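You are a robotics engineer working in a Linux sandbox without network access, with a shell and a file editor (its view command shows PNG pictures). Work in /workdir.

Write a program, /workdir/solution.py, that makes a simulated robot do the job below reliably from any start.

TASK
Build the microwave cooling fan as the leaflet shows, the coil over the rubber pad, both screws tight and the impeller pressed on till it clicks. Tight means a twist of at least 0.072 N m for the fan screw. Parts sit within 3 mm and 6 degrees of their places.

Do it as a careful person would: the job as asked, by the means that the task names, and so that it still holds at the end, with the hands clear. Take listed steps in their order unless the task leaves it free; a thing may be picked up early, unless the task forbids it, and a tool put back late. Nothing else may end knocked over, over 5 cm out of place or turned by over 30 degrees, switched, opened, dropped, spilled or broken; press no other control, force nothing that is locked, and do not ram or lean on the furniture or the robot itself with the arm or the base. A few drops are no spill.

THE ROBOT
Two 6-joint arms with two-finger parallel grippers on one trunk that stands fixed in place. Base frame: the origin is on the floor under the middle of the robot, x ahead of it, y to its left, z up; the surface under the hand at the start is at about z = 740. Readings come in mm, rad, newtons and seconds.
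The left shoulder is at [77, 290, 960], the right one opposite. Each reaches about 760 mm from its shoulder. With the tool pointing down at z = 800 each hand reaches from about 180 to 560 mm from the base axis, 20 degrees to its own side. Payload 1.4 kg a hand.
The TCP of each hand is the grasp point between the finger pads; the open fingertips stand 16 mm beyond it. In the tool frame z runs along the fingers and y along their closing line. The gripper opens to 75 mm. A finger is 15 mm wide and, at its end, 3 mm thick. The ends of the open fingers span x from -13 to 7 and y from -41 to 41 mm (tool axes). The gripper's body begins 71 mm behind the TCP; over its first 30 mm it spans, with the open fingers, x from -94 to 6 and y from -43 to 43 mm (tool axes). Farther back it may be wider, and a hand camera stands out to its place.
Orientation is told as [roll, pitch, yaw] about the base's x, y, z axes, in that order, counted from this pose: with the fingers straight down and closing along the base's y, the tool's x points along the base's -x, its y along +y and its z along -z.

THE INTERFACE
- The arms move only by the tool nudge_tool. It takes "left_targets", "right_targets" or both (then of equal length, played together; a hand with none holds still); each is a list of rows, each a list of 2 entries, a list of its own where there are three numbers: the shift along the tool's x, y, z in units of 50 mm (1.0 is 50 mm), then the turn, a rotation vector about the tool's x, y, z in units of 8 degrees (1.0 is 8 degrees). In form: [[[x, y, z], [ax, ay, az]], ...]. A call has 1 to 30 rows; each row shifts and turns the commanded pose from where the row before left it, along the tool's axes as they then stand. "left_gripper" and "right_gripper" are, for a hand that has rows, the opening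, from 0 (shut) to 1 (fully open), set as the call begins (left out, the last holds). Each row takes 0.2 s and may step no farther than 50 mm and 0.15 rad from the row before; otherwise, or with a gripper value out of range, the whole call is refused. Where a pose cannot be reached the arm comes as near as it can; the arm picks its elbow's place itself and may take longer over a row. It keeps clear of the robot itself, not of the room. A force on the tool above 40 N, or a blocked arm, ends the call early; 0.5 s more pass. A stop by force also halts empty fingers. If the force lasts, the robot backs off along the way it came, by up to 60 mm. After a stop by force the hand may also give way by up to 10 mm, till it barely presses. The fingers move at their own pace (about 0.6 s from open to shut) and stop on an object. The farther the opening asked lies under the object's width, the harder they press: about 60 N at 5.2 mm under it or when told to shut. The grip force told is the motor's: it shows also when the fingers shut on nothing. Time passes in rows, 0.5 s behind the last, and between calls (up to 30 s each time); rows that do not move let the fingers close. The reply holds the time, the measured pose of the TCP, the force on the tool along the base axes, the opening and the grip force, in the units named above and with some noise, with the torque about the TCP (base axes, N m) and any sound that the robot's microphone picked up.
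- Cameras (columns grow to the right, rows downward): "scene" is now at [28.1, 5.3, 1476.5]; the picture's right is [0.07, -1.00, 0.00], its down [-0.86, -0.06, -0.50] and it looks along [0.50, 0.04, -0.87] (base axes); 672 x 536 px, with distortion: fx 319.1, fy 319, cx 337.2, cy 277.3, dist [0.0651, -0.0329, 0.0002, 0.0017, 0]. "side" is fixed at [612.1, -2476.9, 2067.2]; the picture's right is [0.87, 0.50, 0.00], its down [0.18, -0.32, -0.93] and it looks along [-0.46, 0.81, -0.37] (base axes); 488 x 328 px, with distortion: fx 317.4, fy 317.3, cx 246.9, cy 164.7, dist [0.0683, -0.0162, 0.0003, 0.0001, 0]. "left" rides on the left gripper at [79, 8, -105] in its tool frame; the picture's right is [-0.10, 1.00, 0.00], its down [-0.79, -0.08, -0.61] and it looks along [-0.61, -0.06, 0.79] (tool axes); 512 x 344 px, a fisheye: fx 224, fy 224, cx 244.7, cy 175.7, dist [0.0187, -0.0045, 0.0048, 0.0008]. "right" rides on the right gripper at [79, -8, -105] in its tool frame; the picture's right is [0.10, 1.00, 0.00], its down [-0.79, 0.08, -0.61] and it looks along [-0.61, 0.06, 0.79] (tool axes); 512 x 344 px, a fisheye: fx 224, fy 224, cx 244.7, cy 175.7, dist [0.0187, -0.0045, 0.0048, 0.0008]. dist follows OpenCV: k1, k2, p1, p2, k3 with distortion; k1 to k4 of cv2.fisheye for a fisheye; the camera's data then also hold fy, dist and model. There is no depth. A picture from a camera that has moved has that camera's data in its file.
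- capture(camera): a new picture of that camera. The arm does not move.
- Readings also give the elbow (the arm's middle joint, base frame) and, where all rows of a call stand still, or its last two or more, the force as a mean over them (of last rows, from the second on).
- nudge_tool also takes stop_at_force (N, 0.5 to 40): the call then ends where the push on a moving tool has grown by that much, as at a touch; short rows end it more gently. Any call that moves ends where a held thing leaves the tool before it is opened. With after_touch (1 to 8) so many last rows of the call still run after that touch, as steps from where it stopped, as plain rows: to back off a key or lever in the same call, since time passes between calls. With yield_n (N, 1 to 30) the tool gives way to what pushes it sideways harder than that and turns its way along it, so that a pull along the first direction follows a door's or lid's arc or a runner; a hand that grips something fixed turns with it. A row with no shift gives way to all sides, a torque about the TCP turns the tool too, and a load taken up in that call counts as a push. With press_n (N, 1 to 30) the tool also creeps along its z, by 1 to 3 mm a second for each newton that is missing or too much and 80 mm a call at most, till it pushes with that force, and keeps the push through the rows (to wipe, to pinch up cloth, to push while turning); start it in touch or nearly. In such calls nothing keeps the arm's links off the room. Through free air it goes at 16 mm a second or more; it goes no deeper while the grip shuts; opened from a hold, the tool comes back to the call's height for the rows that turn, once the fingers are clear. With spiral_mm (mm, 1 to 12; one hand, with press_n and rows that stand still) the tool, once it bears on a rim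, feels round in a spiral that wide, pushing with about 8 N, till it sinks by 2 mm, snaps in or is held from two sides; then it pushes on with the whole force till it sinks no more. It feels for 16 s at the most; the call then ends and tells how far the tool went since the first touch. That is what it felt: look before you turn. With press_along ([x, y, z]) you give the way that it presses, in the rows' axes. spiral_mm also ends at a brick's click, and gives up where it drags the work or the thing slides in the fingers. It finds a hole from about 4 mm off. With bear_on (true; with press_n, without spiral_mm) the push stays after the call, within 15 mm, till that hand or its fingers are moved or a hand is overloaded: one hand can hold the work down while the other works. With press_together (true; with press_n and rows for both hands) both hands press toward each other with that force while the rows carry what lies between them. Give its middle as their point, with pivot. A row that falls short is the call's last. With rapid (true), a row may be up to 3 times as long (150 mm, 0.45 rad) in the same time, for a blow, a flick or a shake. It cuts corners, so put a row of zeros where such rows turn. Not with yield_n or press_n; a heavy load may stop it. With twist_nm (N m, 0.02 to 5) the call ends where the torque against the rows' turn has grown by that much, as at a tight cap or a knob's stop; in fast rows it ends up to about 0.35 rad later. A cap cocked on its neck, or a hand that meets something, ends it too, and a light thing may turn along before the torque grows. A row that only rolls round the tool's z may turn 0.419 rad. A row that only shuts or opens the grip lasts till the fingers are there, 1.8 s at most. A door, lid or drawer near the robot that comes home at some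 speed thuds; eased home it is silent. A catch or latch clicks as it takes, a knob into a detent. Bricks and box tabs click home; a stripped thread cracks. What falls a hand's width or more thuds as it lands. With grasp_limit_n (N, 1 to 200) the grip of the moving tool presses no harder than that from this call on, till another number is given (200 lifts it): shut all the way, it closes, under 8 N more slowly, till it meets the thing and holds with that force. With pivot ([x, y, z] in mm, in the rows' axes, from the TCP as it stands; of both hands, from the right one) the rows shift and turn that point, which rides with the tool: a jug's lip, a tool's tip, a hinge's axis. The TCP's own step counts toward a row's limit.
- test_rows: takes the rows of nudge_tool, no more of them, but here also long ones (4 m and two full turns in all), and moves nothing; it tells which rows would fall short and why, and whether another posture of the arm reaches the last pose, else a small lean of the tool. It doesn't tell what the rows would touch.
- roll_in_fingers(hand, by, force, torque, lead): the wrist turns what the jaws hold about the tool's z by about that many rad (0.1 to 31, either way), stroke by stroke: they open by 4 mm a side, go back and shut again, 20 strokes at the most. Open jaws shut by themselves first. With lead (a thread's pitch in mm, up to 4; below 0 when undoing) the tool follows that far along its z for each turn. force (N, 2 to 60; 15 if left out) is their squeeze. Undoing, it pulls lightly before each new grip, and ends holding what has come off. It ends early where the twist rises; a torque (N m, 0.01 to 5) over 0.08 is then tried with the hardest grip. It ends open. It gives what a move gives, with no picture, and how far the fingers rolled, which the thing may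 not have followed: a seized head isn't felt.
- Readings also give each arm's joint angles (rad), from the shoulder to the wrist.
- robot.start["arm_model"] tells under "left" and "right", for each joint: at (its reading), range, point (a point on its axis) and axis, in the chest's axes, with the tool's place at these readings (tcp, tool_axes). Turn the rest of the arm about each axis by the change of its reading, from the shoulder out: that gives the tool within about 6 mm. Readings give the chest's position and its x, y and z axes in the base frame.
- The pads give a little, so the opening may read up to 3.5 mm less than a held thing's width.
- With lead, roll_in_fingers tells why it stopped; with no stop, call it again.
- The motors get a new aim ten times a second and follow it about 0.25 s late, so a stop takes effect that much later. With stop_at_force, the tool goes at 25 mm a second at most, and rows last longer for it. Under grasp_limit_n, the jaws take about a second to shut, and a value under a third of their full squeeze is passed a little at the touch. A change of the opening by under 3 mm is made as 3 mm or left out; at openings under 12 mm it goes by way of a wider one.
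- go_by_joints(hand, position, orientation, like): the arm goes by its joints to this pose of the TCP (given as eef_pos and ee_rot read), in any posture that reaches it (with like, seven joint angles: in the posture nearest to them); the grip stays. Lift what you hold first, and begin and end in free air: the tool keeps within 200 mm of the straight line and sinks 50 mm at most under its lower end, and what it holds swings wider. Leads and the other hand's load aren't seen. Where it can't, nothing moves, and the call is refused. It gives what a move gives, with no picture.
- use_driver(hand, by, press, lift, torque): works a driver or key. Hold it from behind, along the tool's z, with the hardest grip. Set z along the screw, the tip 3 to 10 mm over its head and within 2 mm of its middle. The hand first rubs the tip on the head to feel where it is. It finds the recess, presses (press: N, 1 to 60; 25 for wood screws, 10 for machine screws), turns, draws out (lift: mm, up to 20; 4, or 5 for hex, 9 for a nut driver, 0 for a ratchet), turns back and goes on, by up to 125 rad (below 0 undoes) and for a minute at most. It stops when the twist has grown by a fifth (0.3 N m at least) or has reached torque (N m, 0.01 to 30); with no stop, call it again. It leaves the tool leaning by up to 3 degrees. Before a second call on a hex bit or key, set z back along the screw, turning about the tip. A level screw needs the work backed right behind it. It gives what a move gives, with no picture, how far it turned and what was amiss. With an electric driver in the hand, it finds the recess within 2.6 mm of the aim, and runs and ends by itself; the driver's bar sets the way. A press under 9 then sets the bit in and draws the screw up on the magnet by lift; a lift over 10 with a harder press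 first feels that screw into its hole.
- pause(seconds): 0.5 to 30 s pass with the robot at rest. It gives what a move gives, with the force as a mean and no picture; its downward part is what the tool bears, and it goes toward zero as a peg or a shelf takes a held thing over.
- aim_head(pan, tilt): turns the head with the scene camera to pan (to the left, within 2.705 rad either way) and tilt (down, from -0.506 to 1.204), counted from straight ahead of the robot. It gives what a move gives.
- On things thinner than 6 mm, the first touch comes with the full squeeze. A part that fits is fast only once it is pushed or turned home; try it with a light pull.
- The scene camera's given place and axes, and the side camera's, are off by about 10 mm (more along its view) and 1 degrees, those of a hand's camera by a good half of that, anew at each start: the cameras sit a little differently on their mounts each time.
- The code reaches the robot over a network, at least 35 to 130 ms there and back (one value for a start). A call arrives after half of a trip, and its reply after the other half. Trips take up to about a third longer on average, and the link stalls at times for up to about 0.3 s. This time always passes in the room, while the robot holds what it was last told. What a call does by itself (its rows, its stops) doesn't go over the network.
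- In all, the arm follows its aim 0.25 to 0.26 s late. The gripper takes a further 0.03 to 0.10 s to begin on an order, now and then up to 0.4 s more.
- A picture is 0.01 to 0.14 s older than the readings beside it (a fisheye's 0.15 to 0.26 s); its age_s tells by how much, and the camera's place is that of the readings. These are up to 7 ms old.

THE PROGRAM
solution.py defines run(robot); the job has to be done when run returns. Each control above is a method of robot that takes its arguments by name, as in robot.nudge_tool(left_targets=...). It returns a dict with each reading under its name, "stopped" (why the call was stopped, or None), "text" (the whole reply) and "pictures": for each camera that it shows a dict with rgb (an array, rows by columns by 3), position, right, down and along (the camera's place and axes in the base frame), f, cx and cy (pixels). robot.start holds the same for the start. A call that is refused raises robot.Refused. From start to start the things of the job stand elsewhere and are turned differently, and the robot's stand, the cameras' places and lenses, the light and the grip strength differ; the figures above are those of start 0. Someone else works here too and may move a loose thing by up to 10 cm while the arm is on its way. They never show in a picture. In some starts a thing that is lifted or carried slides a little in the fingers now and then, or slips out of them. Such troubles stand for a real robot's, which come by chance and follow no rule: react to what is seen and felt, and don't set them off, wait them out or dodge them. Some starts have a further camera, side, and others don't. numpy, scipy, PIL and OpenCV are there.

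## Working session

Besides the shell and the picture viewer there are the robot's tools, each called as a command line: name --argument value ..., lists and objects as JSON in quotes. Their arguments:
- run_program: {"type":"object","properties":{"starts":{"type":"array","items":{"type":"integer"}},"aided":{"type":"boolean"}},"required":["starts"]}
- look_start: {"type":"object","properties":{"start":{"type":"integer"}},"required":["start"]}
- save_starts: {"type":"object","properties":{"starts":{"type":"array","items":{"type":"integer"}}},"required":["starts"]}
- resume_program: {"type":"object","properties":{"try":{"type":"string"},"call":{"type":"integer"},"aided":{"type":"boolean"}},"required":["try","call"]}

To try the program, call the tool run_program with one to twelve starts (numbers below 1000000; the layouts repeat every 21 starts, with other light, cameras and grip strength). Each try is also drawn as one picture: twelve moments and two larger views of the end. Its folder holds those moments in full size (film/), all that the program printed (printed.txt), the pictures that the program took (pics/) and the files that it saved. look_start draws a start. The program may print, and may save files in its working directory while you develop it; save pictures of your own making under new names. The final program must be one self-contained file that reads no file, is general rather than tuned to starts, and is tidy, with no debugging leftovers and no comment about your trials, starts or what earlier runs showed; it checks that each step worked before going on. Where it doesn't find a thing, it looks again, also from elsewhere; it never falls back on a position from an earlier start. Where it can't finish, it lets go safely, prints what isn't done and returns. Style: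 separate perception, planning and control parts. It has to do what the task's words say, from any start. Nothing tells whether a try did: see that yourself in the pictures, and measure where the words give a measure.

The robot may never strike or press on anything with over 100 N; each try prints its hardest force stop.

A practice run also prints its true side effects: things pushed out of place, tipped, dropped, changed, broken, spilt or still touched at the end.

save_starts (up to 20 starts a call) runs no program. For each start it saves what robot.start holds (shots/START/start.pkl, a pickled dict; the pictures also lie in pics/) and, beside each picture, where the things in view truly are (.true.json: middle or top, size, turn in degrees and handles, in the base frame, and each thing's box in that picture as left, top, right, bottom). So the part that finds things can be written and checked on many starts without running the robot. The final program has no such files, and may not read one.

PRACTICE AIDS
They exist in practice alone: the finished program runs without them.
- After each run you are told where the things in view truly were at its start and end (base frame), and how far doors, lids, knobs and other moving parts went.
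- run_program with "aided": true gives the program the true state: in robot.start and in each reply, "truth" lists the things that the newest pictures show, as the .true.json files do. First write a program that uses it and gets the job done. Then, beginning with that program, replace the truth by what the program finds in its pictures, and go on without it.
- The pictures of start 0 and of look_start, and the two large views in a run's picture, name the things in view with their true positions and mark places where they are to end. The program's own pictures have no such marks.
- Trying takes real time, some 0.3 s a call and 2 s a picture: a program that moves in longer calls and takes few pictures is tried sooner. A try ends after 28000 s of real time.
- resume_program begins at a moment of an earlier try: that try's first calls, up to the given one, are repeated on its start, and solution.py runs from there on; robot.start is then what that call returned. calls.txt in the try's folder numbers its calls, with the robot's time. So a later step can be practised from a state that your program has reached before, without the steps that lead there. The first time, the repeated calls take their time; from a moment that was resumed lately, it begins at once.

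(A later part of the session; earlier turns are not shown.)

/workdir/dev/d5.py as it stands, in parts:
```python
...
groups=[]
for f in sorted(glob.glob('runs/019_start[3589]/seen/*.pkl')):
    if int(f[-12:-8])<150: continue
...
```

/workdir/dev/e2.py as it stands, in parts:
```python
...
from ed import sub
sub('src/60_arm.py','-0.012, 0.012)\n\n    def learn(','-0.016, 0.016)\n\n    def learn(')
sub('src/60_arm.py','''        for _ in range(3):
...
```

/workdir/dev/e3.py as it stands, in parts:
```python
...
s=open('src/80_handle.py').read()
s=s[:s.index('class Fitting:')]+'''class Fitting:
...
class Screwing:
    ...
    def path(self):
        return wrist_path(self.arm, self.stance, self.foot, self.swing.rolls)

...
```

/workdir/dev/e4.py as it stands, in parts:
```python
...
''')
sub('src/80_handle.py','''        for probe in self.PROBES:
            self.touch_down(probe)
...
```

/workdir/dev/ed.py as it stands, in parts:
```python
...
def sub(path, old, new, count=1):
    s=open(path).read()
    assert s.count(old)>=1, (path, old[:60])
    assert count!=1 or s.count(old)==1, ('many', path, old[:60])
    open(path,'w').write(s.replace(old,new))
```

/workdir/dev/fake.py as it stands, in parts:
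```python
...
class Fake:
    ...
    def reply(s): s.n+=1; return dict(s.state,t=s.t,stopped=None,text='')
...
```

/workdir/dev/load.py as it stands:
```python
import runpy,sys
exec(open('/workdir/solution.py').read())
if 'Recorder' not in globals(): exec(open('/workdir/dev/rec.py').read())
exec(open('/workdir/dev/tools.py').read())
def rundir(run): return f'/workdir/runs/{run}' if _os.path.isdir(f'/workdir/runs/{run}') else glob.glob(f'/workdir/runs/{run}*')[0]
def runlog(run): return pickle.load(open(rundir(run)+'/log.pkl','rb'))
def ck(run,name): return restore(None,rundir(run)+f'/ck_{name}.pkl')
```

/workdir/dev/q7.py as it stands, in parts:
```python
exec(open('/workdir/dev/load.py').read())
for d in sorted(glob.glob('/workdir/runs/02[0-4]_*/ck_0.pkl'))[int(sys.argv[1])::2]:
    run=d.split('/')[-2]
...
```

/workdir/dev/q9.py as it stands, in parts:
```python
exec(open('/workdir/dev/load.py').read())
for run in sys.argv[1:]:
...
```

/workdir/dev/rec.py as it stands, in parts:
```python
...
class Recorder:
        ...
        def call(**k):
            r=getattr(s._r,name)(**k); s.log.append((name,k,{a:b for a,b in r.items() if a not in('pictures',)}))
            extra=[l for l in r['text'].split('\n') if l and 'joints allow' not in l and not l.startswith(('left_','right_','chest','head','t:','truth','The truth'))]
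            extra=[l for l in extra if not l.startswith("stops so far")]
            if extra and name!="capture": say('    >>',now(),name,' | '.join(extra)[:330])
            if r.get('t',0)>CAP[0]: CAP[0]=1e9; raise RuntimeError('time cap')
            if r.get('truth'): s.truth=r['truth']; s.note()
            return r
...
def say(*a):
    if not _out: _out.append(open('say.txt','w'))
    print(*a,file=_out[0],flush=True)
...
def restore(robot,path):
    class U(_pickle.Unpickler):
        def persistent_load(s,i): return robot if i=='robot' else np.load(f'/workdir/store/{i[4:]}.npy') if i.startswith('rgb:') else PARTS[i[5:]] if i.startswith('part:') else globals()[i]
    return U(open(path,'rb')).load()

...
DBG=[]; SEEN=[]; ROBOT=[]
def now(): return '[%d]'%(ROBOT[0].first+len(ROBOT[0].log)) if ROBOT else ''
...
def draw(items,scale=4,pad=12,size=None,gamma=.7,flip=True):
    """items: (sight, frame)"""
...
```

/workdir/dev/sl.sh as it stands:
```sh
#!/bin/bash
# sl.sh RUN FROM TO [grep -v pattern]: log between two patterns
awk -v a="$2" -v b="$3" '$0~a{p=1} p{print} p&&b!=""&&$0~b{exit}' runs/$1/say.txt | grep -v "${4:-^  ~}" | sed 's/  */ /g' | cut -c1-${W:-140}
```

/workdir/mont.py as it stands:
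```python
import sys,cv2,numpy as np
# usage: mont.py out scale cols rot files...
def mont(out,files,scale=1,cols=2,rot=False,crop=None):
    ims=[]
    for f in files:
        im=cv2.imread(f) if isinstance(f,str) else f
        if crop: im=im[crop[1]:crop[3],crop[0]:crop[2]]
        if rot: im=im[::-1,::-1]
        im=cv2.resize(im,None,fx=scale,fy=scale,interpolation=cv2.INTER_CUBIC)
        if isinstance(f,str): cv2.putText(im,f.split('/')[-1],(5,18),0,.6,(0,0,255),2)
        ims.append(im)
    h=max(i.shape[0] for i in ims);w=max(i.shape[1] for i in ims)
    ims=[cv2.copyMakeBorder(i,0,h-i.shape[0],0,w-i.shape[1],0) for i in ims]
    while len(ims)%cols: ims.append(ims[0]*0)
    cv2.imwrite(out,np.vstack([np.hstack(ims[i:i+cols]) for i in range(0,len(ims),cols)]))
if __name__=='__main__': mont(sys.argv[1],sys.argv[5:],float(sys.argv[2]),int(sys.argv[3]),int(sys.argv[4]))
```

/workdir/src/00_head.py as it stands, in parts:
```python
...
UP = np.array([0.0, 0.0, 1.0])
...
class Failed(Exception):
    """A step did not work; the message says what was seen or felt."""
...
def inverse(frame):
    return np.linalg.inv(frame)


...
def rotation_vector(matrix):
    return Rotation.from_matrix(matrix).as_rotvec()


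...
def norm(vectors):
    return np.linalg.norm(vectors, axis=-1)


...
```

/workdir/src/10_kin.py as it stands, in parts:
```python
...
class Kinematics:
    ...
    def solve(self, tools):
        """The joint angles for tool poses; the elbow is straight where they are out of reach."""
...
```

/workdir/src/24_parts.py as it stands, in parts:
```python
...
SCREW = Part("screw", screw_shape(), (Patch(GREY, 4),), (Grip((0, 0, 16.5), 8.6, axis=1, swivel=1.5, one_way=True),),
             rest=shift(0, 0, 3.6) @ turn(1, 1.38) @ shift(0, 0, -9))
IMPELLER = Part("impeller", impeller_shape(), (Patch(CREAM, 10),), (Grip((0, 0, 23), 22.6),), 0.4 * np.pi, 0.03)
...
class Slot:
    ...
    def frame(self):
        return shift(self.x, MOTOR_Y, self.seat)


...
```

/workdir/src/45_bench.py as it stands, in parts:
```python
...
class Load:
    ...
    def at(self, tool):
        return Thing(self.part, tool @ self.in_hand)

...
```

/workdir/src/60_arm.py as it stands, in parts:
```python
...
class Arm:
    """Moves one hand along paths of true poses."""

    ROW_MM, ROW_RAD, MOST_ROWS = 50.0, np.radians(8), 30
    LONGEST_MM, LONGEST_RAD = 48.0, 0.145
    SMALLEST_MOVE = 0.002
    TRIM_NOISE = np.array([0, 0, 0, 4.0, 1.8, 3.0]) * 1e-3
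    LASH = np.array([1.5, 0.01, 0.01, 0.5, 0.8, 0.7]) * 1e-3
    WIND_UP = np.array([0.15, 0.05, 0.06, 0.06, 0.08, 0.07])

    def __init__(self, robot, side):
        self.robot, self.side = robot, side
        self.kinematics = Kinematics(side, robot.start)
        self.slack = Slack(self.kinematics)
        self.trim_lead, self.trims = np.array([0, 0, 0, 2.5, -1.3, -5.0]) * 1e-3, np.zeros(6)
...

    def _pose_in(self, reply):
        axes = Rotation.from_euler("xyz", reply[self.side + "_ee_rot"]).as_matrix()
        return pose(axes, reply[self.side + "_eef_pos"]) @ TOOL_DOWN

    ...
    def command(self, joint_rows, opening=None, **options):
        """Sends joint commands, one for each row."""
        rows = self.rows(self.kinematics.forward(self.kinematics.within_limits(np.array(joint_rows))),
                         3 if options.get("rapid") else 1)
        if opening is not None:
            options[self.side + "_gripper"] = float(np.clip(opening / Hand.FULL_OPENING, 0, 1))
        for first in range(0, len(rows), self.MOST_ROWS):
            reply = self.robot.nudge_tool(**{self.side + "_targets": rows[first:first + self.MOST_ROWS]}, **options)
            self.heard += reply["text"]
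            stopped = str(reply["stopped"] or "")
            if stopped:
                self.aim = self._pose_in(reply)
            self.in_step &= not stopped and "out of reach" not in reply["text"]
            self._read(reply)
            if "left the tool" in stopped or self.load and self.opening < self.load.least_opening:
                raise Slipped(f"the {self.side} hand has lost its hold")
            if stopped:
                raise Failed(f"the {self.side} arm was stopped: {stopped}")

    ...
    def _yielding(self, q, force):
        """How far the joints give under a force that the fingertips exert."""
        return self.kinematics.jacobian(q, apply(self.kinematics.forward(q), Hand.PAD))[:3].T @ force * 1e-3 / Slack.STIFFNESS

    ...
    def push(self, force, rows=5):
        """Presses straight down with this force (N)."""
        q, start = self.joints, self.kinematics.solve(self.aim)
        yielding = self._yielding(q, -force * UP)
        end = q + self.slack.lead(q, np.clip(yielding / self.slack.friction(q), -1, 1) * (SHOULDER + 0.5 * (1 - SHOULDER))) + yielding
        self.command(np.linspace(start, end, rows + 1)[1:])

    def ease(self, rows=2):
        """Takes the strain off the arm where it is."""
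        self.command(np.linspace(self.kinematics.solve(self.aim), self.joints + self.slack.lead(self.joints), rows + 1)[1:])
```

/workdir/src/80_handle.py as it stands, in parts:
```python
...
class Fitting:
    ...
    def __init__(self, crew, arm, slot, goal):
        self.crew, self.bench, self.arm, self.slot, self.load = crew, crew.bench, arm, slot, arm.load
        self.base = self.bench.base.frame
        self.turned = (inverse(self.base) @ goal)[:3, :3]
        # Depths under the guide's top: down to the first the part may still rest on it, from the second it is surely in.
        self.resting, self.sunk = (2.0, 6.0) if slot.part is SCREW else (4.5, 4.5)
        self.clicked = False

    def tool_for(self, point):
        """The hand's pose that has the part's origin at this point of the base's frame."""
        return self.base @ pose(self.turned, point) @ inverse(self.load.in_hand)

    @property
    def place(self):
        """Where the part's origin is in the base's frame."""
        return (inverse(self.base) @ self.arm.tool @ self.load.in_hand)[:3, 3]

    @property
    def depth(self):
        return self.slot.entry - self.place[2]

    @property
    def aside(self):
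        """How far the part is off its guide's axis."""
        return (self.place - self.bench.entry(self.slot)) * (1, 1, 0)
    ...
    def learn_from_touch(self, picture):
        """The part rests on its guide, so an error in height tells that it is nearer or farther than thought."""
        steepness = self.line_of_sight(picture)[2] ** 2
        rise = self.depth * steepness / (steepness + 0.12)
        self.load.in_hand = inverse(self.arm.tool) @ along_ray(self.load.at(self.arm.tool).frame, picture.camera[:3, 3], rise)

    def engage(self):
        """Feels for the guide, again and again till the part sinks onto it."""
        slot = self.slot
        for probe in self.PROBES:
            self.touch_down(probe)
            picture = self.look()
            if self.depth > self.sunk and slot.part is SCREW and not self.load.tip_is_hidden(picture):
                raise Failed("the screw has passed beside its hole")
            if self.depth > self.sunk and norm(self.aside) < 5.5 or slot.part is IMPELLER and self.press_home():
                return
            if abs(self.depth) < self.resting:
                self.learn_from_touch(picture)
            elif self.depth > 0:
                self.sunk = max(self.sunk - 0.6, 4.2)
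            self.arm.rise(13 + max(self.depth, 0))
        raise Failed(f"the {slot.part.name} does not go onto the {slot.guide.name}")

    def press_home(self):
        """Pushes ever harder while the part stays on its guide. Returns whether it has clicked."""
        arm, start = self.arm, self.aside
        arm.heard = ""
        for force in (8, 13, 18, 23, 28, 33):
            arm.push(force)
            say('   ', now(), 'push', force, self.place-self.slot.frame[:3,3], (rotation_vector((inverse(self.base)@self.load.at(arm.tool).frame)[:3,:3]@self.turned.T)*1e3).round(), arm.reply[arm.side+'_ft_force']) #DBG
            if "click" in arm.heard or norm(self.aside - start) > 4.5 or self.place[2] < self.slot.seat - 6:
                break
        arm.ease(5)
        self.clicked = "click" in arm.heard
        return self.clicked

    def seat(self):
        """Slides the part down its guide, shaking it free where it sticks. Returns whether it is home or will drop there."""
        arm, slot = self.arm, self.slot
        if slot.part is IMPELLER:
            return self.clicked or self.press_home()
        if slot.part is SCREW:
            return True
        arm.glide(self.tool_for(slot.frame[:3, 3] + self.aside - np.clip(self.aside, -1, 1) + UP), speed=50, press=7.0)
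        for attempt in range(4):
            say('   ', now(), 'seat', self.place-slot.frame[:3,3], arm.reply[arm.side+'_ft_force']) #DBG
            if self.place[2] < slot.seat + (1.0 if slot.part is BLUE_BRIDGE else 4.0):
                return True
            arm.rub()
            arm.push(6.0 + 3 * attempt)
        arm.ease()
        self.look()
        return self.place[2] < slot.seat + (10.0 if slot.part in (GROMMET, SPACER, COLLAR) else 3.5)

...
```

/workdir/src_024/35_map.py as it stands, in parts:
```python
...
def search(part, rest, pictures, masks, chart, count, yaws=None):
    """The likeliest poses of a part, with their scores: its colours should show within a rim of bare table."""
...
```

View /workdir/v/a.png

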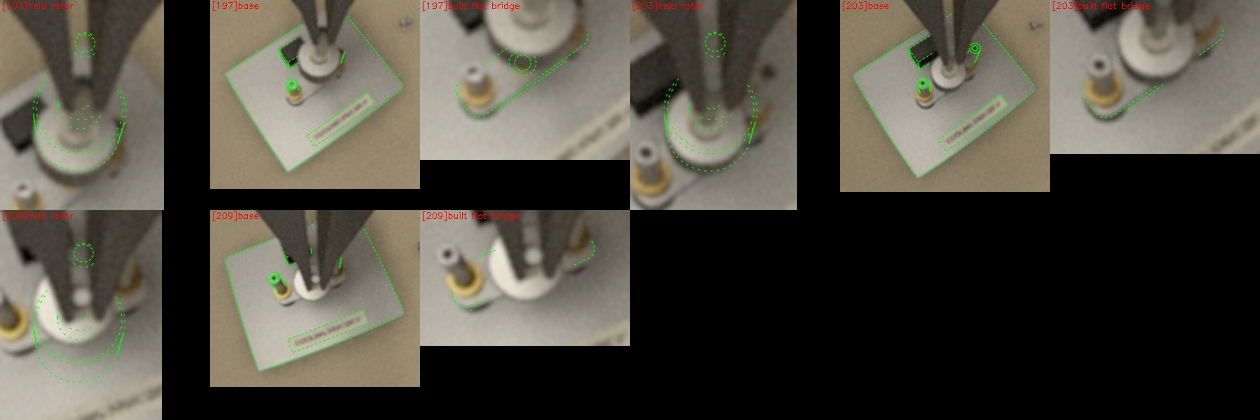

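```bash
cd /workdir; grep "~ \[19[0-9]\]\|~ \[20[0-9]\]" runs/025_start242/say.txt | cut -c1-170; cat dev/tools.py | head -30; python - <<'E'
import cv2,glob,numpy as np
fs=[f for f in sorted(glob.glob('runs/025_start242/pics/*left.png')) if 186<=int(f.split('/')[-1][:3])<=210]
print(fs)
ims=[cv2.resize(cv2.imread(f)[::-1,::-1][60:260,150:370],None,fx=2,fy=2,interpolation=cv2.INTER_CUBIC) for f in fs]
while len(ims)%3: ims.append(ims[0]*0)
cv2.imwrite('v/a.png',np.vstack([np.hstack(ims[i:i+3]) for i in range(0,len(ims),3)]))
E
```

```text
  ~ [191] resight rotor q0.44 n216 d [ 0.5  2.1 -1.7] [-1  1  0] colour 0.75
  ~ [193] resight rotor q0.46 n215 d [0.  0.4 0.1] [ 6 -2  0] colour 0.65
  ~ [197] held rotor q0.28 n135 d [1.2 0.3 0.4] [-4 22 -1]  [-12.13   0.34  71.89]
  ~ [197] base q0.69 n225 d [ 1.   2.  -2.4] [-8 -1  3]
  ~ [197] built flat bridge q0.38 n94 d [-0.   0.1  0. ] [0 0 5] colour 0.81
  ~ [203] held rotor q0.21 n137 d [ 0.2 -0.4 -0.2] [5 2 1]  [-11.97  -0.04  71.73]
  ~ [203] base q0.64 n249 d [ 0.1 -0.5 -2.5] [-6 12 -1]
  ~ [203] built flat bridge q0.43 n42 d [0.1 0.1 0. ] [0 0 2] colour 0.71
  ~ [209] held rotor q0.24 n136 d [ 0.5  0.1 -0. ] [-1  9  0]  [-11.49   0.06  71.68]
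  ~ [209] base q0.71 n199 d [-0.   0.6 -2.7] [-6  6 -3]
  ~ [209] built flat bridge q0.37 n24 d [ 0.1 -0.1 -0. ] [0 0 0] colour 0.75
import pickle,glob,sys,time
from types import SimpleNamespace as NS
from mont import mont
np.set_printoptions(precision=2,suppress=True,linewidth=170)
def draw(items,scale=4,pad=12,size=None,gamma=.7,flip=True):
    """items: (sight, frame)"""
    pts=[s.edges(M)[1:] for s,M in items]; rgb=items[0][0].picture.rgb
    A=np.vstack([p for p,_ in pts]+[np.empty((0,2))])
    if not len(A): A=np.array([[0,0],[512,344]])
    lo=np.maximum(A.min(0)-pad,0).astype(int); hi=np.minimum(A.max(0)+pad,[512,344]).astype(int)
    if size: scale=size/(hi-lo).max()
    im=cv2.resize((255*(rgb[lo[1]:hi[1],lo[0]:hi[0],::-1]/255.)**gamma).astype(np.uint8),None,fx=scale,fy=scale,interpolation=cv2.INTER_CUBIC)
    for (px,n),col in zip(pts,[(0,255,0),(255,0,255),(255,255,0),(0,0,255)]*9):
        for p,m in zip((px-lo+.5)*scale-.5,n):
            t=np.array([m[1],-m[0]])*1.5; cv2.line(im,tuple(np.rint((p-t)*8).astype(int)),tuple(np.rint((p+t)*8).astype(int)),col,1,cv2.LINE_AA,3)
    return np.ascontiguousarray(im[::-1,::-1]) if flip else im
def bundle(groups,make,d,keys,iters=4,sig=1.5,reaches=(3,2,1.5)):
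    """groups: list of dict(sights=[(picture,camera,arg,screens)],frame,expected,spread); make(d,arg)->Shape"""
    d0=dict(d)
    for it in range(iters):
        H=np.eye(len(keys))/sig**2; b=-np.array([d[k]-d0[k] for k in keys])/sig**2; Q=[]; cache={}
        def shapes(arg):
            if arg not in cache: cache[arg]=[make(d,arg)]+[make({**d,k:d[k]+1e-4},arg) for k in keys]
            return cache[arg]
        for g in groups:
            S=[Sight(p,shapes(a)[0],c,sc) for p,c,a,sc in g['sights']]; f=fit_pose(S,g['frame'],np.diag(np.array(g['spread'],float)**2),reaches,g['expected']); g['frame']=M=f.frame; g['fit']=f; g['S']=S; Q.append(f.quality)
            AA=[];BB=[];rr=[];ww=[]
            for s,(p,c,a,sc) in zip(S,g['sights']):
                T=inverse(c)@M; eye=inverse(T)[:3,3]; P,px,n=s.edges(M)
                if not len(P): continue
['runs/025_start242/pics/186_left.png', 'runs/025_start242/pics/188_left.png', 'runs/025_start242/pics/191_left.png', 'runs/025_start242/pics/193_left.png', 'runs/025_start242/pics/197_left.png', 'runs/025_start242/pics/200_left.png', 'runs/025_start242/pics/202_left.png', 'runs/025_start242/pics/205_left.png', 'runs/025_start242/pics/209_left.png']
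```

View /workdir/v/a.png

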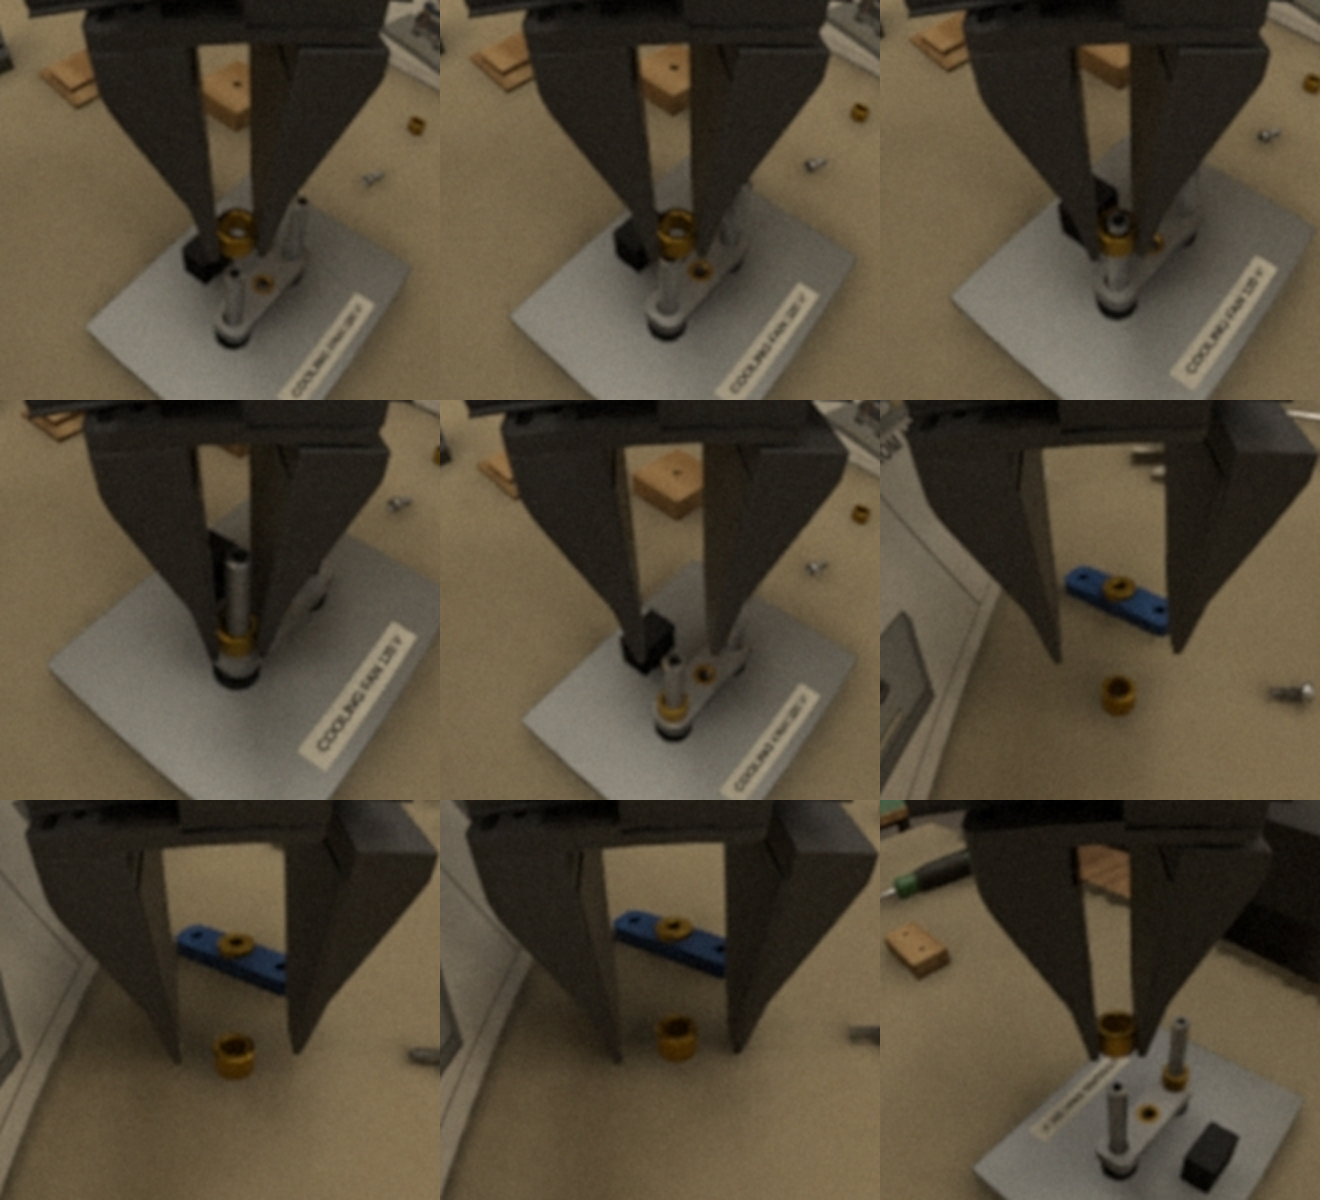

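```bash
cd /workdir; cat > dev/s.py <<'E'
# s.py RUN COLS SIZE PAD pattern call[-call]... : raw + overlay of stored sightings
exec(open('/workdir/dev/load.py').read())
run,cols,size,pad,pat=sys.argv[1],int(sys.argv[2]),int(sys.argv[3]),int(sys.argv[4]),sys.argv[5]
ims=[]
for a in sys.argv[6:]:
    c=[int(x) for x in a.split('-')]
    for f in sorted(glob.glob(rundir(run)+'/seen/*.pkl')):
        n=int(_os.path.basename(f)[:4])
        if c[0]<=n<=c[-1]:
            tag,sight,fit,before=restore(None,f)
            if pat in tag:
                im=draw([(sight,fit.frame)],size=size,pad=pad); cv2.putText(im,'[%d]'%n+tag,(2,12),0,.42,(0,0,255),1); ims.append(im)
mont('/workdir/v/a.png',ims,1.0,cols)
E
rm -f v/a.png; python dev/s.py 025_start242 3 430 40 rotor 191-217
```

```text
(no output)
```

View /workdir/v/a.png

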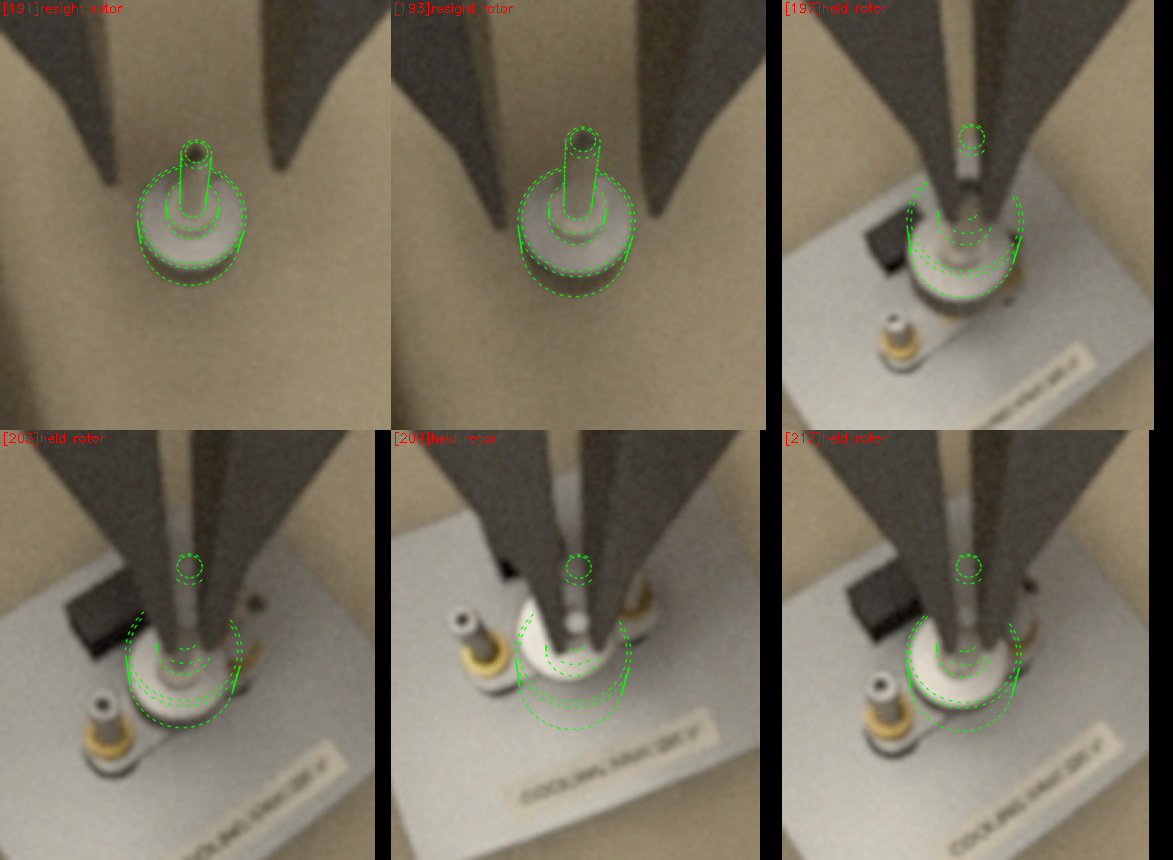

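```bash
cd /workdir; for r in runs/02[2-5]_*; do echo "$r: $(grep -c PLAN $r/say.txt) plans; $(grep 'slid \[' $r/say.txt | sed 's/  */ /g' | awk '{print $2,$4,$5}' | tr '\n' ';' | cut -c1-150) $(grep -h 'lost its\|thud\|left the tool' $r/say.txt | sed 's/  */ /g' | cut -c1-110 | tr '\n' ';' | cut -c1-330)"; done; sed -n 1,141p src/35_map.py
```

```text
runs/022_start1: 0 plans;   >> [389] nudge_tool stopped in row 1 (right hand): the held thing left the tool; the commanded pose is now th; stop the right arm was stopped: stopped in row 1 (right hand): the held thing left the tool; the commanded po;
runs/023_start1: 0 plans;   >> [314] nudge_tool stopped in row 1 (right hand): the held thing left the tool; the commanded pose is now th;
runs/024_start210: 21 plans;  
runs/024_start211: 21 plans; [110] grommet q0.58;  >> [763] nudge_tool stopped in row 4 (right hand): the held thing left the tool; the commanded pose is now th; >> [798] nudge_tool stopped in row 4 (left hand): the held thing left the tool; the commanded pose is now the; >> [862] nudge_tool stopped in row 10 (left hand): the held thing left the tool; the commanded pose is now 
runs/024_start213: 18 plans; [222] spacer q0.47;[229] spacer q0.37;[244] spacer q0.47;[330] stator q0.49;  >> [584] nudge_tool stopped in row 3 (left hand): the held thing left the tool; the commanded pose is now the;
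runs/024_start215: 25 plans; [87] grommet q0.28;[123] grommet q0.49;[146] grommet q0.46; 
runs/024_start218: 11 plans;  
runs/024_start219: 19 plans; [126] grommet q0.36;[130] grommet q0.55;[563] screw q0.74;[1193] collar q0.38;[1196] collar q0.34;[1199] collar q0.38;  >> [692] nudge_tool stopped in row 11 (left hand): the held thing left the tool; the commanded pose is now th; >> [733] nudge_tool stopped in row 4 (left hand): the held thing left the tool; the commanded pose is now the; >> [751] nudge_tool stopped in row 11 (left hand): the held thing left the tool; the commanded pose is now 
runs/024_start220: 14 plans;  
runs/024_start226: 20 plans; [79] grommet q0.46;[165] grommet q0.32;[361] flat bridge;[439] spacer q0.66;[441] spacer q0.67; 
runs/025_start233: 14 plans; [127] grommet q0.53; 
runs/025_start235: 18 plans; [515] collar q0.57; 
runs/025_start237: 25 plans; [185] spacer q0.60;[215] spacer q0.57;[388] spacer q0.54;[584] collar q0.59;  >> [360] nudge_tool stopped in row 20 (left hand): the held thing left the tool; the commanded pose is now th;[360] TROUBLE the left hand has lost its hold;
runs/025_start238: 22 plans;  
runs/025_start242: 12 plans; [109] grommet q0.51;[177] spacer q0.62; 
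runs/025_start243: 19 plans; [113] grommet q0.51;[332] spacer q0.68; 
runs/025_start244: 27 plans;  
runs/025_start245: 3 plans;  
runs/025_start246: 19 plans;   >> [488] nudge_tool stopped in row 18 (right hand): the held thing left the tool; the commanded pose is now t;[488] TROUBLE the right hand has lost its hold;
runs/025_start248: 20 plans;  
runs/025_start249: 33 plans;  

# ======================================================================
# Perception: the bench from above
# ======================================================================

class Chart:
    """A grid of cells over the bench; rows run along x and columns along y."""

    CELL = 2.0

    def __init__(self, low, high):
        self.corner = np.array(low, float)
        self.size = tuple(4 * np.ceil((np.array(high) - low) / self.CELL / 4).astype(int))

    def cells(self, points):
        index = np.clip(((points[..., :2] - self.corner) / self.CELL).astype(int), 0, np.array(self.size) - 1)
        return index[..., 0], index[..., 1]

    def centres(self, stride=1):
        axes = [(np.arange(n // stride) + 0.5) * stride * self.CELL for n in self.size]
        return np.stack(np.meshgrid(*axes, indexing="ij"), -1) + self.corner

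    def lay(self, picture, layers, height):
        """A picture's layers laid onto a level plane above the table, and how sharply it sees each cell."""
        coarse = self.centres(4)
        points = np.dstack([coarse, np.full(coarse.shape[:2], TABLE_Z + height)])
        camera = picture.camera
        pixels = cv2.resize(picture.project(apply(inverse(camera), points)).astype(np.float32), self.size[::-1])
        sharpness = (camera[2, 3] - TABLE_Z - height) * 300 ** 2 / norm(points - camera[:3, 3]) ** 3
        return (cv2.remap(layers, pixels, None, cv2.INTER_LINEAR),
                cv2.resize(np.clip(sharpness, 0, 2).astype(np.float32), self.size[::-1]))

    def fuse(self, pictures, masks, colour, height):
        """How well each cell has a colour, the sharper pictures counting more; and how well it is seen."""
        total, weight = np.zeros(self.size, np.float32), np.zeros(self.size, np.float32)
        for picture, mask in zip(pictures, masks):
            laid, sharpness = self.lay(picture, cv2.merge([picture.share(colour) * mask, 255 * mask]), height)
            sharpness *= sharpness / 255
            total += laid[..., 0] * sharpness
            weight += laid[..., 1] * sharpness
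        return total / (weight + 1e-4), weight

    @classmethod
    def around(cls, point, reach):
        return cls(point[:2] - reach, point[:2] + reach)

    @classmethod
    def disc(cls, radius):
        offsets = np.arange(-(radius // cls.CELL), radius // cls.CELL + 1) * cls.CELL
        return (np.hypot(offsets, offsets[:, None]) <= radius).astype(np.uint8)

    @classmethod
    def footprint(cls, points, reach):
        """The cells under these points, in a square of cells whose middle is the origin."""
        half = int(reach / cls.CELL) + 1
        out = np.zeros((2 * half + 1, 2 * half + 1), np.float32)
        out[tuple(np.rint(points[:, :2] / cls.CELL).astype(int).T + half)] = 1
        return out


BENCH = Chart((120, -600), (840, 600))


def search(part, rest, pictures, masks, chart, count, yaws=None):
    """The likeliest poses of a part, with their scores: its colours should show within a rim of bare table."""
    layers = [chart.fuse(pictures, masks, patch.colour, patch.height) for patch in part.patches]
    bare, seen = chart.fuse(pictures, masks, BARE, part.patches[0].height)
    free = np.where(seen > 1e-3, bare, 0.6).astype(np.float32)
    if yaws is None:
        period = part.period if lean(rest) < 1 else 2 * np.pi
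        yaws = np.arange(0, period, np.clip(6 / part.shape.ball[1], 0.12, 0.4)) if period else [0.0]
    skin, reach = part.shape.skin, norm(apply(rest, part.shape.skin)[:, :2]).max() + 10
    scores = np.ones((len(yaws), *chart.size), np.float32)
    for score, yaw in zip(scores, yaws):
        points = apply(turn(2, yaw) @ rest, skin)
        for patch, (layer, _) in zip(part.patches, layers):
            inside = chart.footprint(points[(skin[:, 1] > patch.ys[0]) & (skin[:, 1] < patch.ys[1])], reach)
            score *= mean_under(layer, inside) ** (1 / len(layers))
        whole = chart.footprint(points, reach)
        score *= mean_under(free, cv2.dilate(whole, chart.disc(9)) - cv2.dilate(whole, chart.disc(3))) ** min(2, 35 / reach)
    best, centres, found = scores.max(0), chart.centres(), []
    for _ in range(count):
        cell = np.unravel_index(best.argmax(), best.shape)
        found.append((best[cell], planar(*centres[cell], yaws[scores[:, cell[0], cell[1]].argmax()]) @ rest))
        best[norm(centres - centres[cell]) < max(13, 0.7 * part.shape.ball[1])] = -1
    return found


def mean_under(layer, cells):
    return np.maximum(cv2.filter2D(layer, -1, cells / cells.sum(), borderType=cv2.BORDER_CONSTANT), 0)


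def map_clutter(pictures, things):
    """The heights of whatever else stands on the bench, and the cells that are bare table."""
    masks = [picture.beside(things) for picture in pictures]
    bare, seen = BENCH.fuse(pictures, masks, BARE, 1)
    bare = opened(bare > 0.5, 4)
    outline = max(cv2.findContours(opened(bare, 16), cv2.RETR_EXTERNAL, cv2.CHAIN_APPROX_SIMPLE)[0], key=cv2.contourArea)
    top = cv2.erode(cv2.fillConvexPoly(np.zeros_like(bare), cv2.convexHull(outline), 1), BENCH.disc(6))
    heights, standing = np.zeros(BENCH.size, np.float32), (top > bare) & (seen > 1e-4)
    for level, ceiling in ((3, 11), (11, 20), (20, 32)):
        open_air, seen = BENCH.fuse(pictures, masks, BARE, level)
        heights[standing & (open_air < 0.3) & (seen > 1e-4)] = TABLE_Z + ceiling
    heights = cv2.morphologyEx(heights, cv2.MORPH_OPEN, np.ones((2, 2), np.uint8))
    wooden = cv2.dilate(opened(BENCH.fuse(pictures, masks, WOOD, 10)[0] > 0.4, 4), BENCH.disc(6)) > 0
    heights[wooden] = np.minimum(heights[wooden], TABLE_Z + 19)
    leaflet = find_leaflet(pictures, bare, top, things)
    if leaflet.any():
        heights[leaflet] = leaning_heights(BENCH.centres()[leaflet])
    return heights, bare * top > 0


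def find_leaflet(pictures, bare, top, things):
    """The cells that the leaflet stands on or hides: the wide pale stretch nearest to the first thing."""
    covered = 1 - bare
    for thing in things:
        covered[norm(BENCH.centres() - thing.middle[:2]) < thing.radius] = 0
    pale = cv2.blur(BENCH.fuse(pictures, [picture.clear for picture in pictures], GREY, 1)[0], (25, 25)) > 0.4
    core = (depth_inside(covered) > 58) & (top > 0) & pale
    if core.any():
        labels = cv2.connectedComponents(core.astype(np.uint8))[1]
        core = labels == labels[core][norm(BENCH.centres()[core] - things[0].middle[:2]).argmin()]
    return (depth_inside(~core) < 100) & (opened(covered, 10) > 0)


def leaning_heights(places):
    """How high the leaflet may stand over its places: it leans back from their longest side that faces the robot."""
    middle = places.mean(0)
    angles = np.arctan2(middle[1], middle[0]) + np.arange(-1.2, 1.21, 0.04)
    depths = places @ np.array([np.cos(angles), np.sin(angles)])
    depths -= depths.min(0)
    return TABLE_Z + np.minimum(35 + 3.3 * depths[:, (depths < 14).sum(0).argmax()], 300)


def opened(cells, radius):
    return cv2.morphologyEx(cells.astype(np.uint8), cv2.MORPH_OPEN, Chart.disc(radius))


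def depth_inside(cells):
    """How far (mm) each cell lies inside a region."""
    return Chart.CELL * cv2.distanceTransform(cells.astype(np.uint8), cv2.DIST_L2, 5)
```

```bash
cd /workdir; grep -h "slid \[" runs/025_*/say.txt runs/024_*/say.txt | sed 's/  */ /g' | cut -c1-110; W=190 dev/sl.sh 025_start237 "\[35[0-9]\] PLAN" "\[38[0-9]\] PLAN" | head -20; echo; W=190 dev/sl.sh 025_start246 "\[48[0-9]\] PLAN|\[47[0-9]\] PLAN" "\[5[0-9][0-9]\] PLAN" | head -24
```

```text
 ~ [127] held grommet q0.53 n54 d [-1.6 0. -2.3] [ 0 27 0] slid [ 5.16 -0.19 12.85]
 ~ [515] held collar q0.57 n41 d [-1.2 0. -2.2] [ 0 27 0] slid [ 4.17 0.02 15.97]
 ~ [185] held spacer q0.60 n45 d [-0.8 -0. -1.8] [ 0 26 0] slid [ 2.49 -0.03 16.69]
 ~ [215] held spacer q0.57 n43 d [-1. 0. -1.9] [ 0 27 0] slid [ 2.33 0.04 16.85]
 ~ [388] held spacer q0.54 n43 d [-0.9 -0. -1.4] [0 0 0] slid [ 3.39 -0.02 17.22]
 ~ [584] held collar q0.59 n44 d [-1. 0. -1.4] [ 0 27 0] slid [ 2.59 0.01 17.46]
 ~ [109] held grommet q0.51 n54 d [0.4 0. 2.3] [ 0 14 0] slid [ 1.48 0.05 19.29]
 ~ [177] held spacer q0.62 n43 d [-0.4 -0. -1.9] [ 0 27 0] slid [ 0.43 -0.01 16.45]
 ~ [113] held grommet q0.51 n55 d [-1. 0. -1.8] [ 0 28 0] slid [ 4.42 0.02 14.55]
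 ~ [332] held spacer q0.68 n45 d [-0.7 -0. -1.4] [ 1 27 0] slid [ 4.25 -0.01 16.85]
 ~ [110] held grommet q0.58 n50 d [ 0. 0. -1.6] [ 0 29 0] slid [ 1.51 0.01 16.4 ]
 ~ [222] held spacer q0.47 n43 d [ 0.2 -0. -1.6] [ 0 27 0] slid [ 0.25 -0. 15.43]
 ~ [229] held spacer q0.37 n43 d [-0.1 0. -1.6] [0 0 0] slid [ 0.14 0.03 13.97]
 ~ [244] held spacer q0.47 n44 d [0.1 0. 1.4] [ 0 14 0] slid [ 0.25 0.08 15.35]
 ~ [330] held stator q0.49 n246 d [-0.1 0. -0.8] [-1 30 1] slid [10.1 0.03 21.17]
 ~ [87] held grommet q0.28 n54 d [-0. -0. -2.9] [ 0 -27 0] slid [ 0.17 -0. 14.14]
 ~ [123] held grommet q0.49 n54 d [ 0.1 0. -1.5] [ 0 28 0] slid [ 0.86 0.05 16.7 ]
 ~ [146] held grommet q0.46 n56 d [-0.1 -0. -0.2] [ 0 16 0] slid [ 5.6 -0.01 17.96]
 ~ [126] held grommet q0.36 n51 d [ 0.1 -0. -1.7] [ 0 -1 0] slid [ 0.14 -0.1 15.09]
 ~ [130] held grommet q0.55 n57 d [-0. -0. 0.9] [ 0 28 0] slid [ 0.12 -0.11 15.97]
 ~ [563] held screw q0.74 n23 d [1.8 0. 2.1] [ 0 147 0] slid [-4.9 1.03 22.6 ]
 ~ [1193] held collar q0.38 n31 d [-0.3 0. 1.7] [ 0 27 0] slid [-4.28 0. 19.26]
 ~ [1196] held collar q0.34 n31 d [-1.5 0. 8.3] [0 0 0] slid [-5.79 0.02 27.55]
 ~ [1199] held collar q0.38 n32 d [-0.4 0. 1.8] [0 0 0] slid [-6.19 0.03 29.35]
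 ~ [79] held grommet q0.46 n60 d [-3. -0. 7.9] [ 0 -27 0] slid [-5.52 -0.05 25.54]
 ~ [165] held grommet q0.32 n51 d [-0. 0. -0.4] [ 0 29 0] slid [ 2.76 0.01 19.23]
 ~ [361] held flat bridge q0.73 n144 d [-0.3 -0. -0.9] [ -2 -85 3] slid [-4.09 -0.04 19.04]
 ~ [439] held spacer q0.66 n46 d [-2.3 0.1 4.4] [ 1 -27 0] slid [-6.21 0.1 22.04]
 ~ [441] held spacer q0.67 n43 d [ 1. -0. -1.9] [ 0 -27 0] slid [-5.22 0.07 20.1 ]
[68] PLAN drag collar left cost 0.1 [694.06 51.54 745.74] tilt 0.80

[68] PLAN grommet right cost 0.5 [369.87 61.93 744.68] tilt 0.00 0.00 J6 1.6 1.4 bend 0.97 1.67 grip 18awk: warning: escape sequence `\[' treated as plain `['
awk: warning: escape sequence `\]' treated as plain `]'
awk: warning: escape sequence `\[' treated as plain `['
awk: warning: escape sequence `\]' treated as plain `]'
```

```bash
cd /workdir; cat > dev/c.py <<'E'
# c.py RUN FROM TO [exclude regex]: the log between two call numbers
import sys,re,os,glob
run,a,b=sys.argv[1],int(sys.argv[2]),int(sys.argv[3]); ex=sys.argv[4] if len(sys.argv)>4 else r'^  ~|wrist|  land'
d='/workdir/runs/'+run; d=d if os.path.isdir(d) else glob.glob(d+'*')[0]
n=0
for l in open(d+'/say.txt'):
    m=re.search(r'\[(\d+)\]',l)
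    if m and m.start()<14: n=int(m.group(1))
    if a<=n<=b and not re.search(ex,l): print(re.sub(' +',' ',l.rstrip())[:int(os.environ.get('W',170))])
E
python dev/c.py 025_start237 348 385; echo; python dev/c.py 025_start246 478 500
```

```text
 [352] contact above 0.2
 [352] in hand error [-2.78 0.01 2.5 ]
 [357] contact above 0.1
 [357] in hand error [ 0.26 -0.32 -0.15]
 [358] closed 11.3 53.0 N [ 5.48 0. 18.05]
 [359] lifted 11.3 53.0 N
 >> [360] nudge_tool stopped in row 20 (left hand): the held thing left the tool; the commanded pose is now the measured one
[360] TROUBLE the left hand has lost its hold
 truth: base [529.0, 38.0, 776.0] -24.0 0 grommet(22 -2 17 y-82 t0) spacer(-22 -2 63 y146 t0) grommet(-23 -3 17 y38 t0) spacer(-22 -2 35 y140 t0) spacer(23 -2 35 y-131 t0
[369] PLAN spacer left cost 1.8 [355.26 146.51 745.2 ] tilt 0.50 0.50 J6 0.5 -0.2 bend 2.16 0.89 grip 14
 [378] contact above -1.3
 [378] in hand error [-3.05 0.95 1.8 ]
 [384] contact above 0.5
 [384] in hand error [0.71 0.27 0.09]
 [385] closed 12.1 53.2 N [ 4.28 -0. 18.6 ]

 [478] look: off entry [ 0.03 0.78 -6.1 ] turn [ 3. -1. 1.] open 20.4 (z75 y138 t0)
 [479] push 8 [0.56 1.45 2.72] [ 3. -4. 1.] [-0.1, 0.2, 9.2]
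 [480] push 13 [0.67 1.35 2.41] [ 3. -5. 1.] [-1.6, 0.2, 13.5]
 [481] push 18 [1.05 1.61 1.62] [ 4. -7. 2.] [1.2, 0.2, 19.3]
 >> [482] nudge_tool heard: snap
 [482] push 23 [ 0.74 3.7 -1.01] [13. -6. 2.] [0.1, 0.5, 23.5]
 [483] push 28 [ 0.57 4.42 -4.99] [21. -3. 2.] [2.6, 0.5, 28.1]
 [484] push 33 [ 0.52 4.94 -6.25] [24. -3. 2.] [-3.1, -0.8, 33.1]
[485] TROUBLE the impeller does not go home
 truth: base [421.0, -202.0, 776.0] 89.0 0 spacer(22 -3 63 y136 t0) grommet(22 -3 17 y80 t0) spacer(-22 -2 63 y-79 t0) spacer(23 -2 35 y72 t0) bridge(0 -2 26 y0 t0) rotor
 >> [488] nudge_tool stopped in row 18 (right hand): the held thing left the tool; the commanded pose is now the measured one
[488] TROUBLE the right hand has lost its hold
 truth: base [421.0, -202.0, 776.0] 89.0 0 spacer(23 -2 63 y137 t0) grommet(22 -3 17 y80 t0) spacer(-22 -2 63 y-80 t0) spacer(23 -2 35 y72 t0) bridge(0 -2 26 y0 t0) stato
```

```bash
cd /workdir; python - <<'E'
import sys; sys.path.insert(0,'dev')
from ed import sub
f='src/80_handle.py'
sub(f,'''        self.resting, self.sunk = (2.0, 6.0) if slot.part is SCREW else (4.5, 4.5)
        self.clicked = False
''','''        self.resting, self.sunk = {SCREW: (2.0, 6.0), IMPELLER: (2.2, 2.2)}.get(slot.part, (4.5, 4.5))
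''')
sub(f,'''            if self.depth > self.sunk and norm(self.aside) < 5.5 or slot.part is IMPELLER and self.press_home():
                return
            if abs(self.depth) < self.resting:
                self.learn_from_touch(picture)
            elif self.depth > 0:
                self.sunk = max(self.sunk - 0.6, 4.2)
''','''            if self.depth > self.sunk and norm(self.aside) < 5.5 and (slot.part is not IMPELLER or self.press_home()):
                return
            if abs(self.depth) < self.resting:
                self.learn_from_touch(picture)
            elif self.depth > 0 and self.sunk > 4.7:
                self.sunk -= 0.6
''')
s=open(f).read()
a=s.index('    def press_home'); b=s.index('    def seat')
s=s[:a]+'''    def press_home(self):
        """Pushes ever harder while the part stays on its guide. Returns whether it has clicked."""
        arm, start = self.arm, self.aside
        arm.heard = ""
        with contextlib.suppress(Stopped):
            for force in (10, 17, 21, 24, 27, 30):
                arm.push(force)
                say('   ', now(), 'push', force, self.place-self.slot.frame[:3,3], (rotation_vector((inverse(self.base)@self.load.at(arm.tool).frame)[:3,:3]@self.turned.T)*1e3).round(), arm.reply[arm.side+'_ft_force']) #DBG
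                if arm.has_heard_click or norm(self.aside - start) > 7 or self.place[2] < self.slot.seat - 12:
                    break
        arm.ease(5)
        return arm.has_heard_click

'''+s[b:]
open(f,'w').write(s)
sub(f,'''        if slot.part is IMPELLER:
            return self.clicked or self.press_home()
        if slot.part is SCREW:
            return True
''','''        if slot.part in (SCREW, IMPELLER):
            return True
''')
f='src/60_arm.py'
sub(f,'''                raise Failed(f"the {self.side} arm was stopped: {stopped}")''','''                raise Stopped(f"the {self.side} arm was stopped: {stopped}")''')
sub(f,'''    def _pose_in(self, reply):''','''    @property
    def has_heard_click(self):
        return "snap" in self.heard or "click" in self.heard

    def _pose_in(self, reply):''')
sub(f,'''        """Presses straight down with this force (N)."""
        q, start = self.joints, self.kinematics.solve(self.aim)
        yielding = self._yielding(q, -force * UP)
''','''        """Presses down with this force (N), aslant only as far as the wrist would be overstrained otherwise."""
        q, start = self.joints, self.kinematics.solve(self.aim)
        yielding, sideways = self._yielding(q, -force * UP), self._yielding(q, np.eye(3)[:, :2].copy())
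        excess = (yielding - np.clip(yielding, -self.MOST_STRAIN, self.MOST_STRAIN))[3:5]
        yielding -= sideways @ np.linalg.lstsq(sideways[3:5], excess, rcond=0.2)[0]
''')
sub(f,'''self._yielding(q, np.eye(3)[:, :2].copy())''','''np.array([self._yielding(q, way) for way in np.eye(3)[:2]]).T''')
sub(f,'''    SMALLEST_MOVE = 0.002
''','''    SMALLEST_MOVE, MOST_STRAIN = 0.002, 0.14
''')
E
sed -n 1,60p src/00_head.py; python dev/c.py 025_start245 0 400 'wrist|  land' | cut -c1-150 | head -40
```

```text
"""Builds the microwave cooling fan from the parts scattered on the bench.

Lengths are in mm and angles in rad. A pose is a 4x4 matrix.
"""
import copy
import itertools
from dataclasses import astuple, dataclass, field, replace
from functools import cached_property, lru_cache

import cv2
import numpy as np
from scipy.optimize import least_squares
from scipy.spatial import ConvexHull
from scipy.spatial.transform import Rotation

cv2.setNumThreads(1)

TABLE_Z = 740.0
SIDES = ("left", "right")
UP = np.array([0.0, 0.0, 1.0])
HEADINGS = np.arange(24) * np.pi / 12


class Failed(Exception):
    """A step did not work; the message says what was seen or felt."""


class Slipped(Failed):
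    """What the fingers held has left them."""


class Gone(Failed):
    """A thing is not where it was last seen."""

    def __init__(self, thing):
        super().__init__(f"the {thing.part.name} is not where it was")
        self.thing = thing


# ======================================================================
# Geometry
# ======================================================================

def pose(rotation=None, position=None):
    out = np.eye(4)
    if rotation is not None:
        out[:3, :3] = rotation
    if position is not None:
        out[:3, 3] = position
    return out


def shift(x, y, z):
    return pose(position=(x, y, z))


def moved(frame, step):
    """The frame shifted by a step given in the axes of its parent."""
    return pose(position=step) @ frame

CHECKPOINT 0 call 69 t 129.9 cpu 19
missing ['stator', 'rotor', 'spacer', 'grommet']
[69] PLAN drag spacer left cost -0.2 [658.79 4.17 745.11] tilt 0.60
 ~ [72] resight spacer q0.18 n74 d [-9.7 4.1 -0. ] [0 0 0] colour 0.57
 ~ [72] resight spacer q0.64 n75 d [-13.9 3.6 0. ] [0 0 0] colour 0.86
 truth: base [547.0, -111.0, 776.0] 10.0 0
CHECKPOINT g call 72 t 154.7 cpu 20
[93] TROUBLE no grommet lies within reach
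 truth: base [547.0, -111.0, 776.0] 10.0 0
[118] TROUBLE no grommet lies within reach
 truth: base [547.0, -111.0, 776.0] 10.0 0
[142] TROUBLE no grommet lies within reach
 truth: base [547.0, -111.0, 776.0] 10.0 0
[167] TROUBLE no grommet lies within reach
 truth: base [547.0, -111.0, 776.0] 10.0 0
[191] PLAN grommet left relay grommet cost 1.9 [287.73 494.68 745.21] tilt 0.00 0.00 J6 1.5 0.8 bend 1.97 0.96 grip 18
 ~ [194] resight grommet q0.21 n87 d [-4.1 -4.6 -0. ] [0 0 0] colour 0.57
 ~ [194] resight grommet q0.24 n87 d [-5.6 -2.4 0. ] [0 0 0] colour 0.60
 ~ [198] resight grommet q0.20 n86 d [ 1.4 -4. -0. ] [0 0 0] colour 0.56
 [202] contact above -5.2
 ~ [202] resight grommet q0.18 n86 d [-4.5 -4.9 0. ] [0 0 0] colour 0.62
 [202] in hand error [-4.59 3.81 0.25]
 ~ [209] resight grommet q0.20 n87 d [-1.9 -4.2 -0. ] [0 0 0] colour 0.62
 [213] contact above -0.0
 ~ [213] resight grommet q0.21 n86 d [-3.5 -2.5 0.1] [0 0 0] colour 0.66
 [213] in hand error [-0.55 -8.75 0.33]
 ~ [218] resight grommet q0.20 n86 d [ 4.5 1.1 -0. ] [0 0 0] colour 0.53
 [221] contact above 6.8
 ~ [221] resight grommet q0.20 n86 d [ 1.6 -1. 0. ] [0 0 0] colour 0.58
 [221] in hand error [ 2.31 -6.33 7.04]
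[222] TROUBLE the fingers do not come down round the grommet
 truth: base [547.0, -111.0, 776.0] 10.0 0
[225] PLAN grommet left relay grommet cost 1.9 [279.13 483.06 742.01] tilt 0.10 0.10 J6 -1.4 0.8 bend 2.07 1.12 grip 18
 ~ [228] resight grommet q0.25 n87 d [ 0.6 -8.3 0. ] [0 0 0] colour 0.00
 ~ [228] resight grommet q0.25 n87 d [20.3 9.7 -0. ] [0 0 0] colour 0.00
[228] TROUBLE the grommet is not where it was
 truth: base [547.0, -111.0, 776.0] 10.0 0
END rss 275 MB
 truth: base [547.0, -111.0, 776.0] 10.0 0
CHECKPOINT end call 232 t 488.8 cpu 32
```

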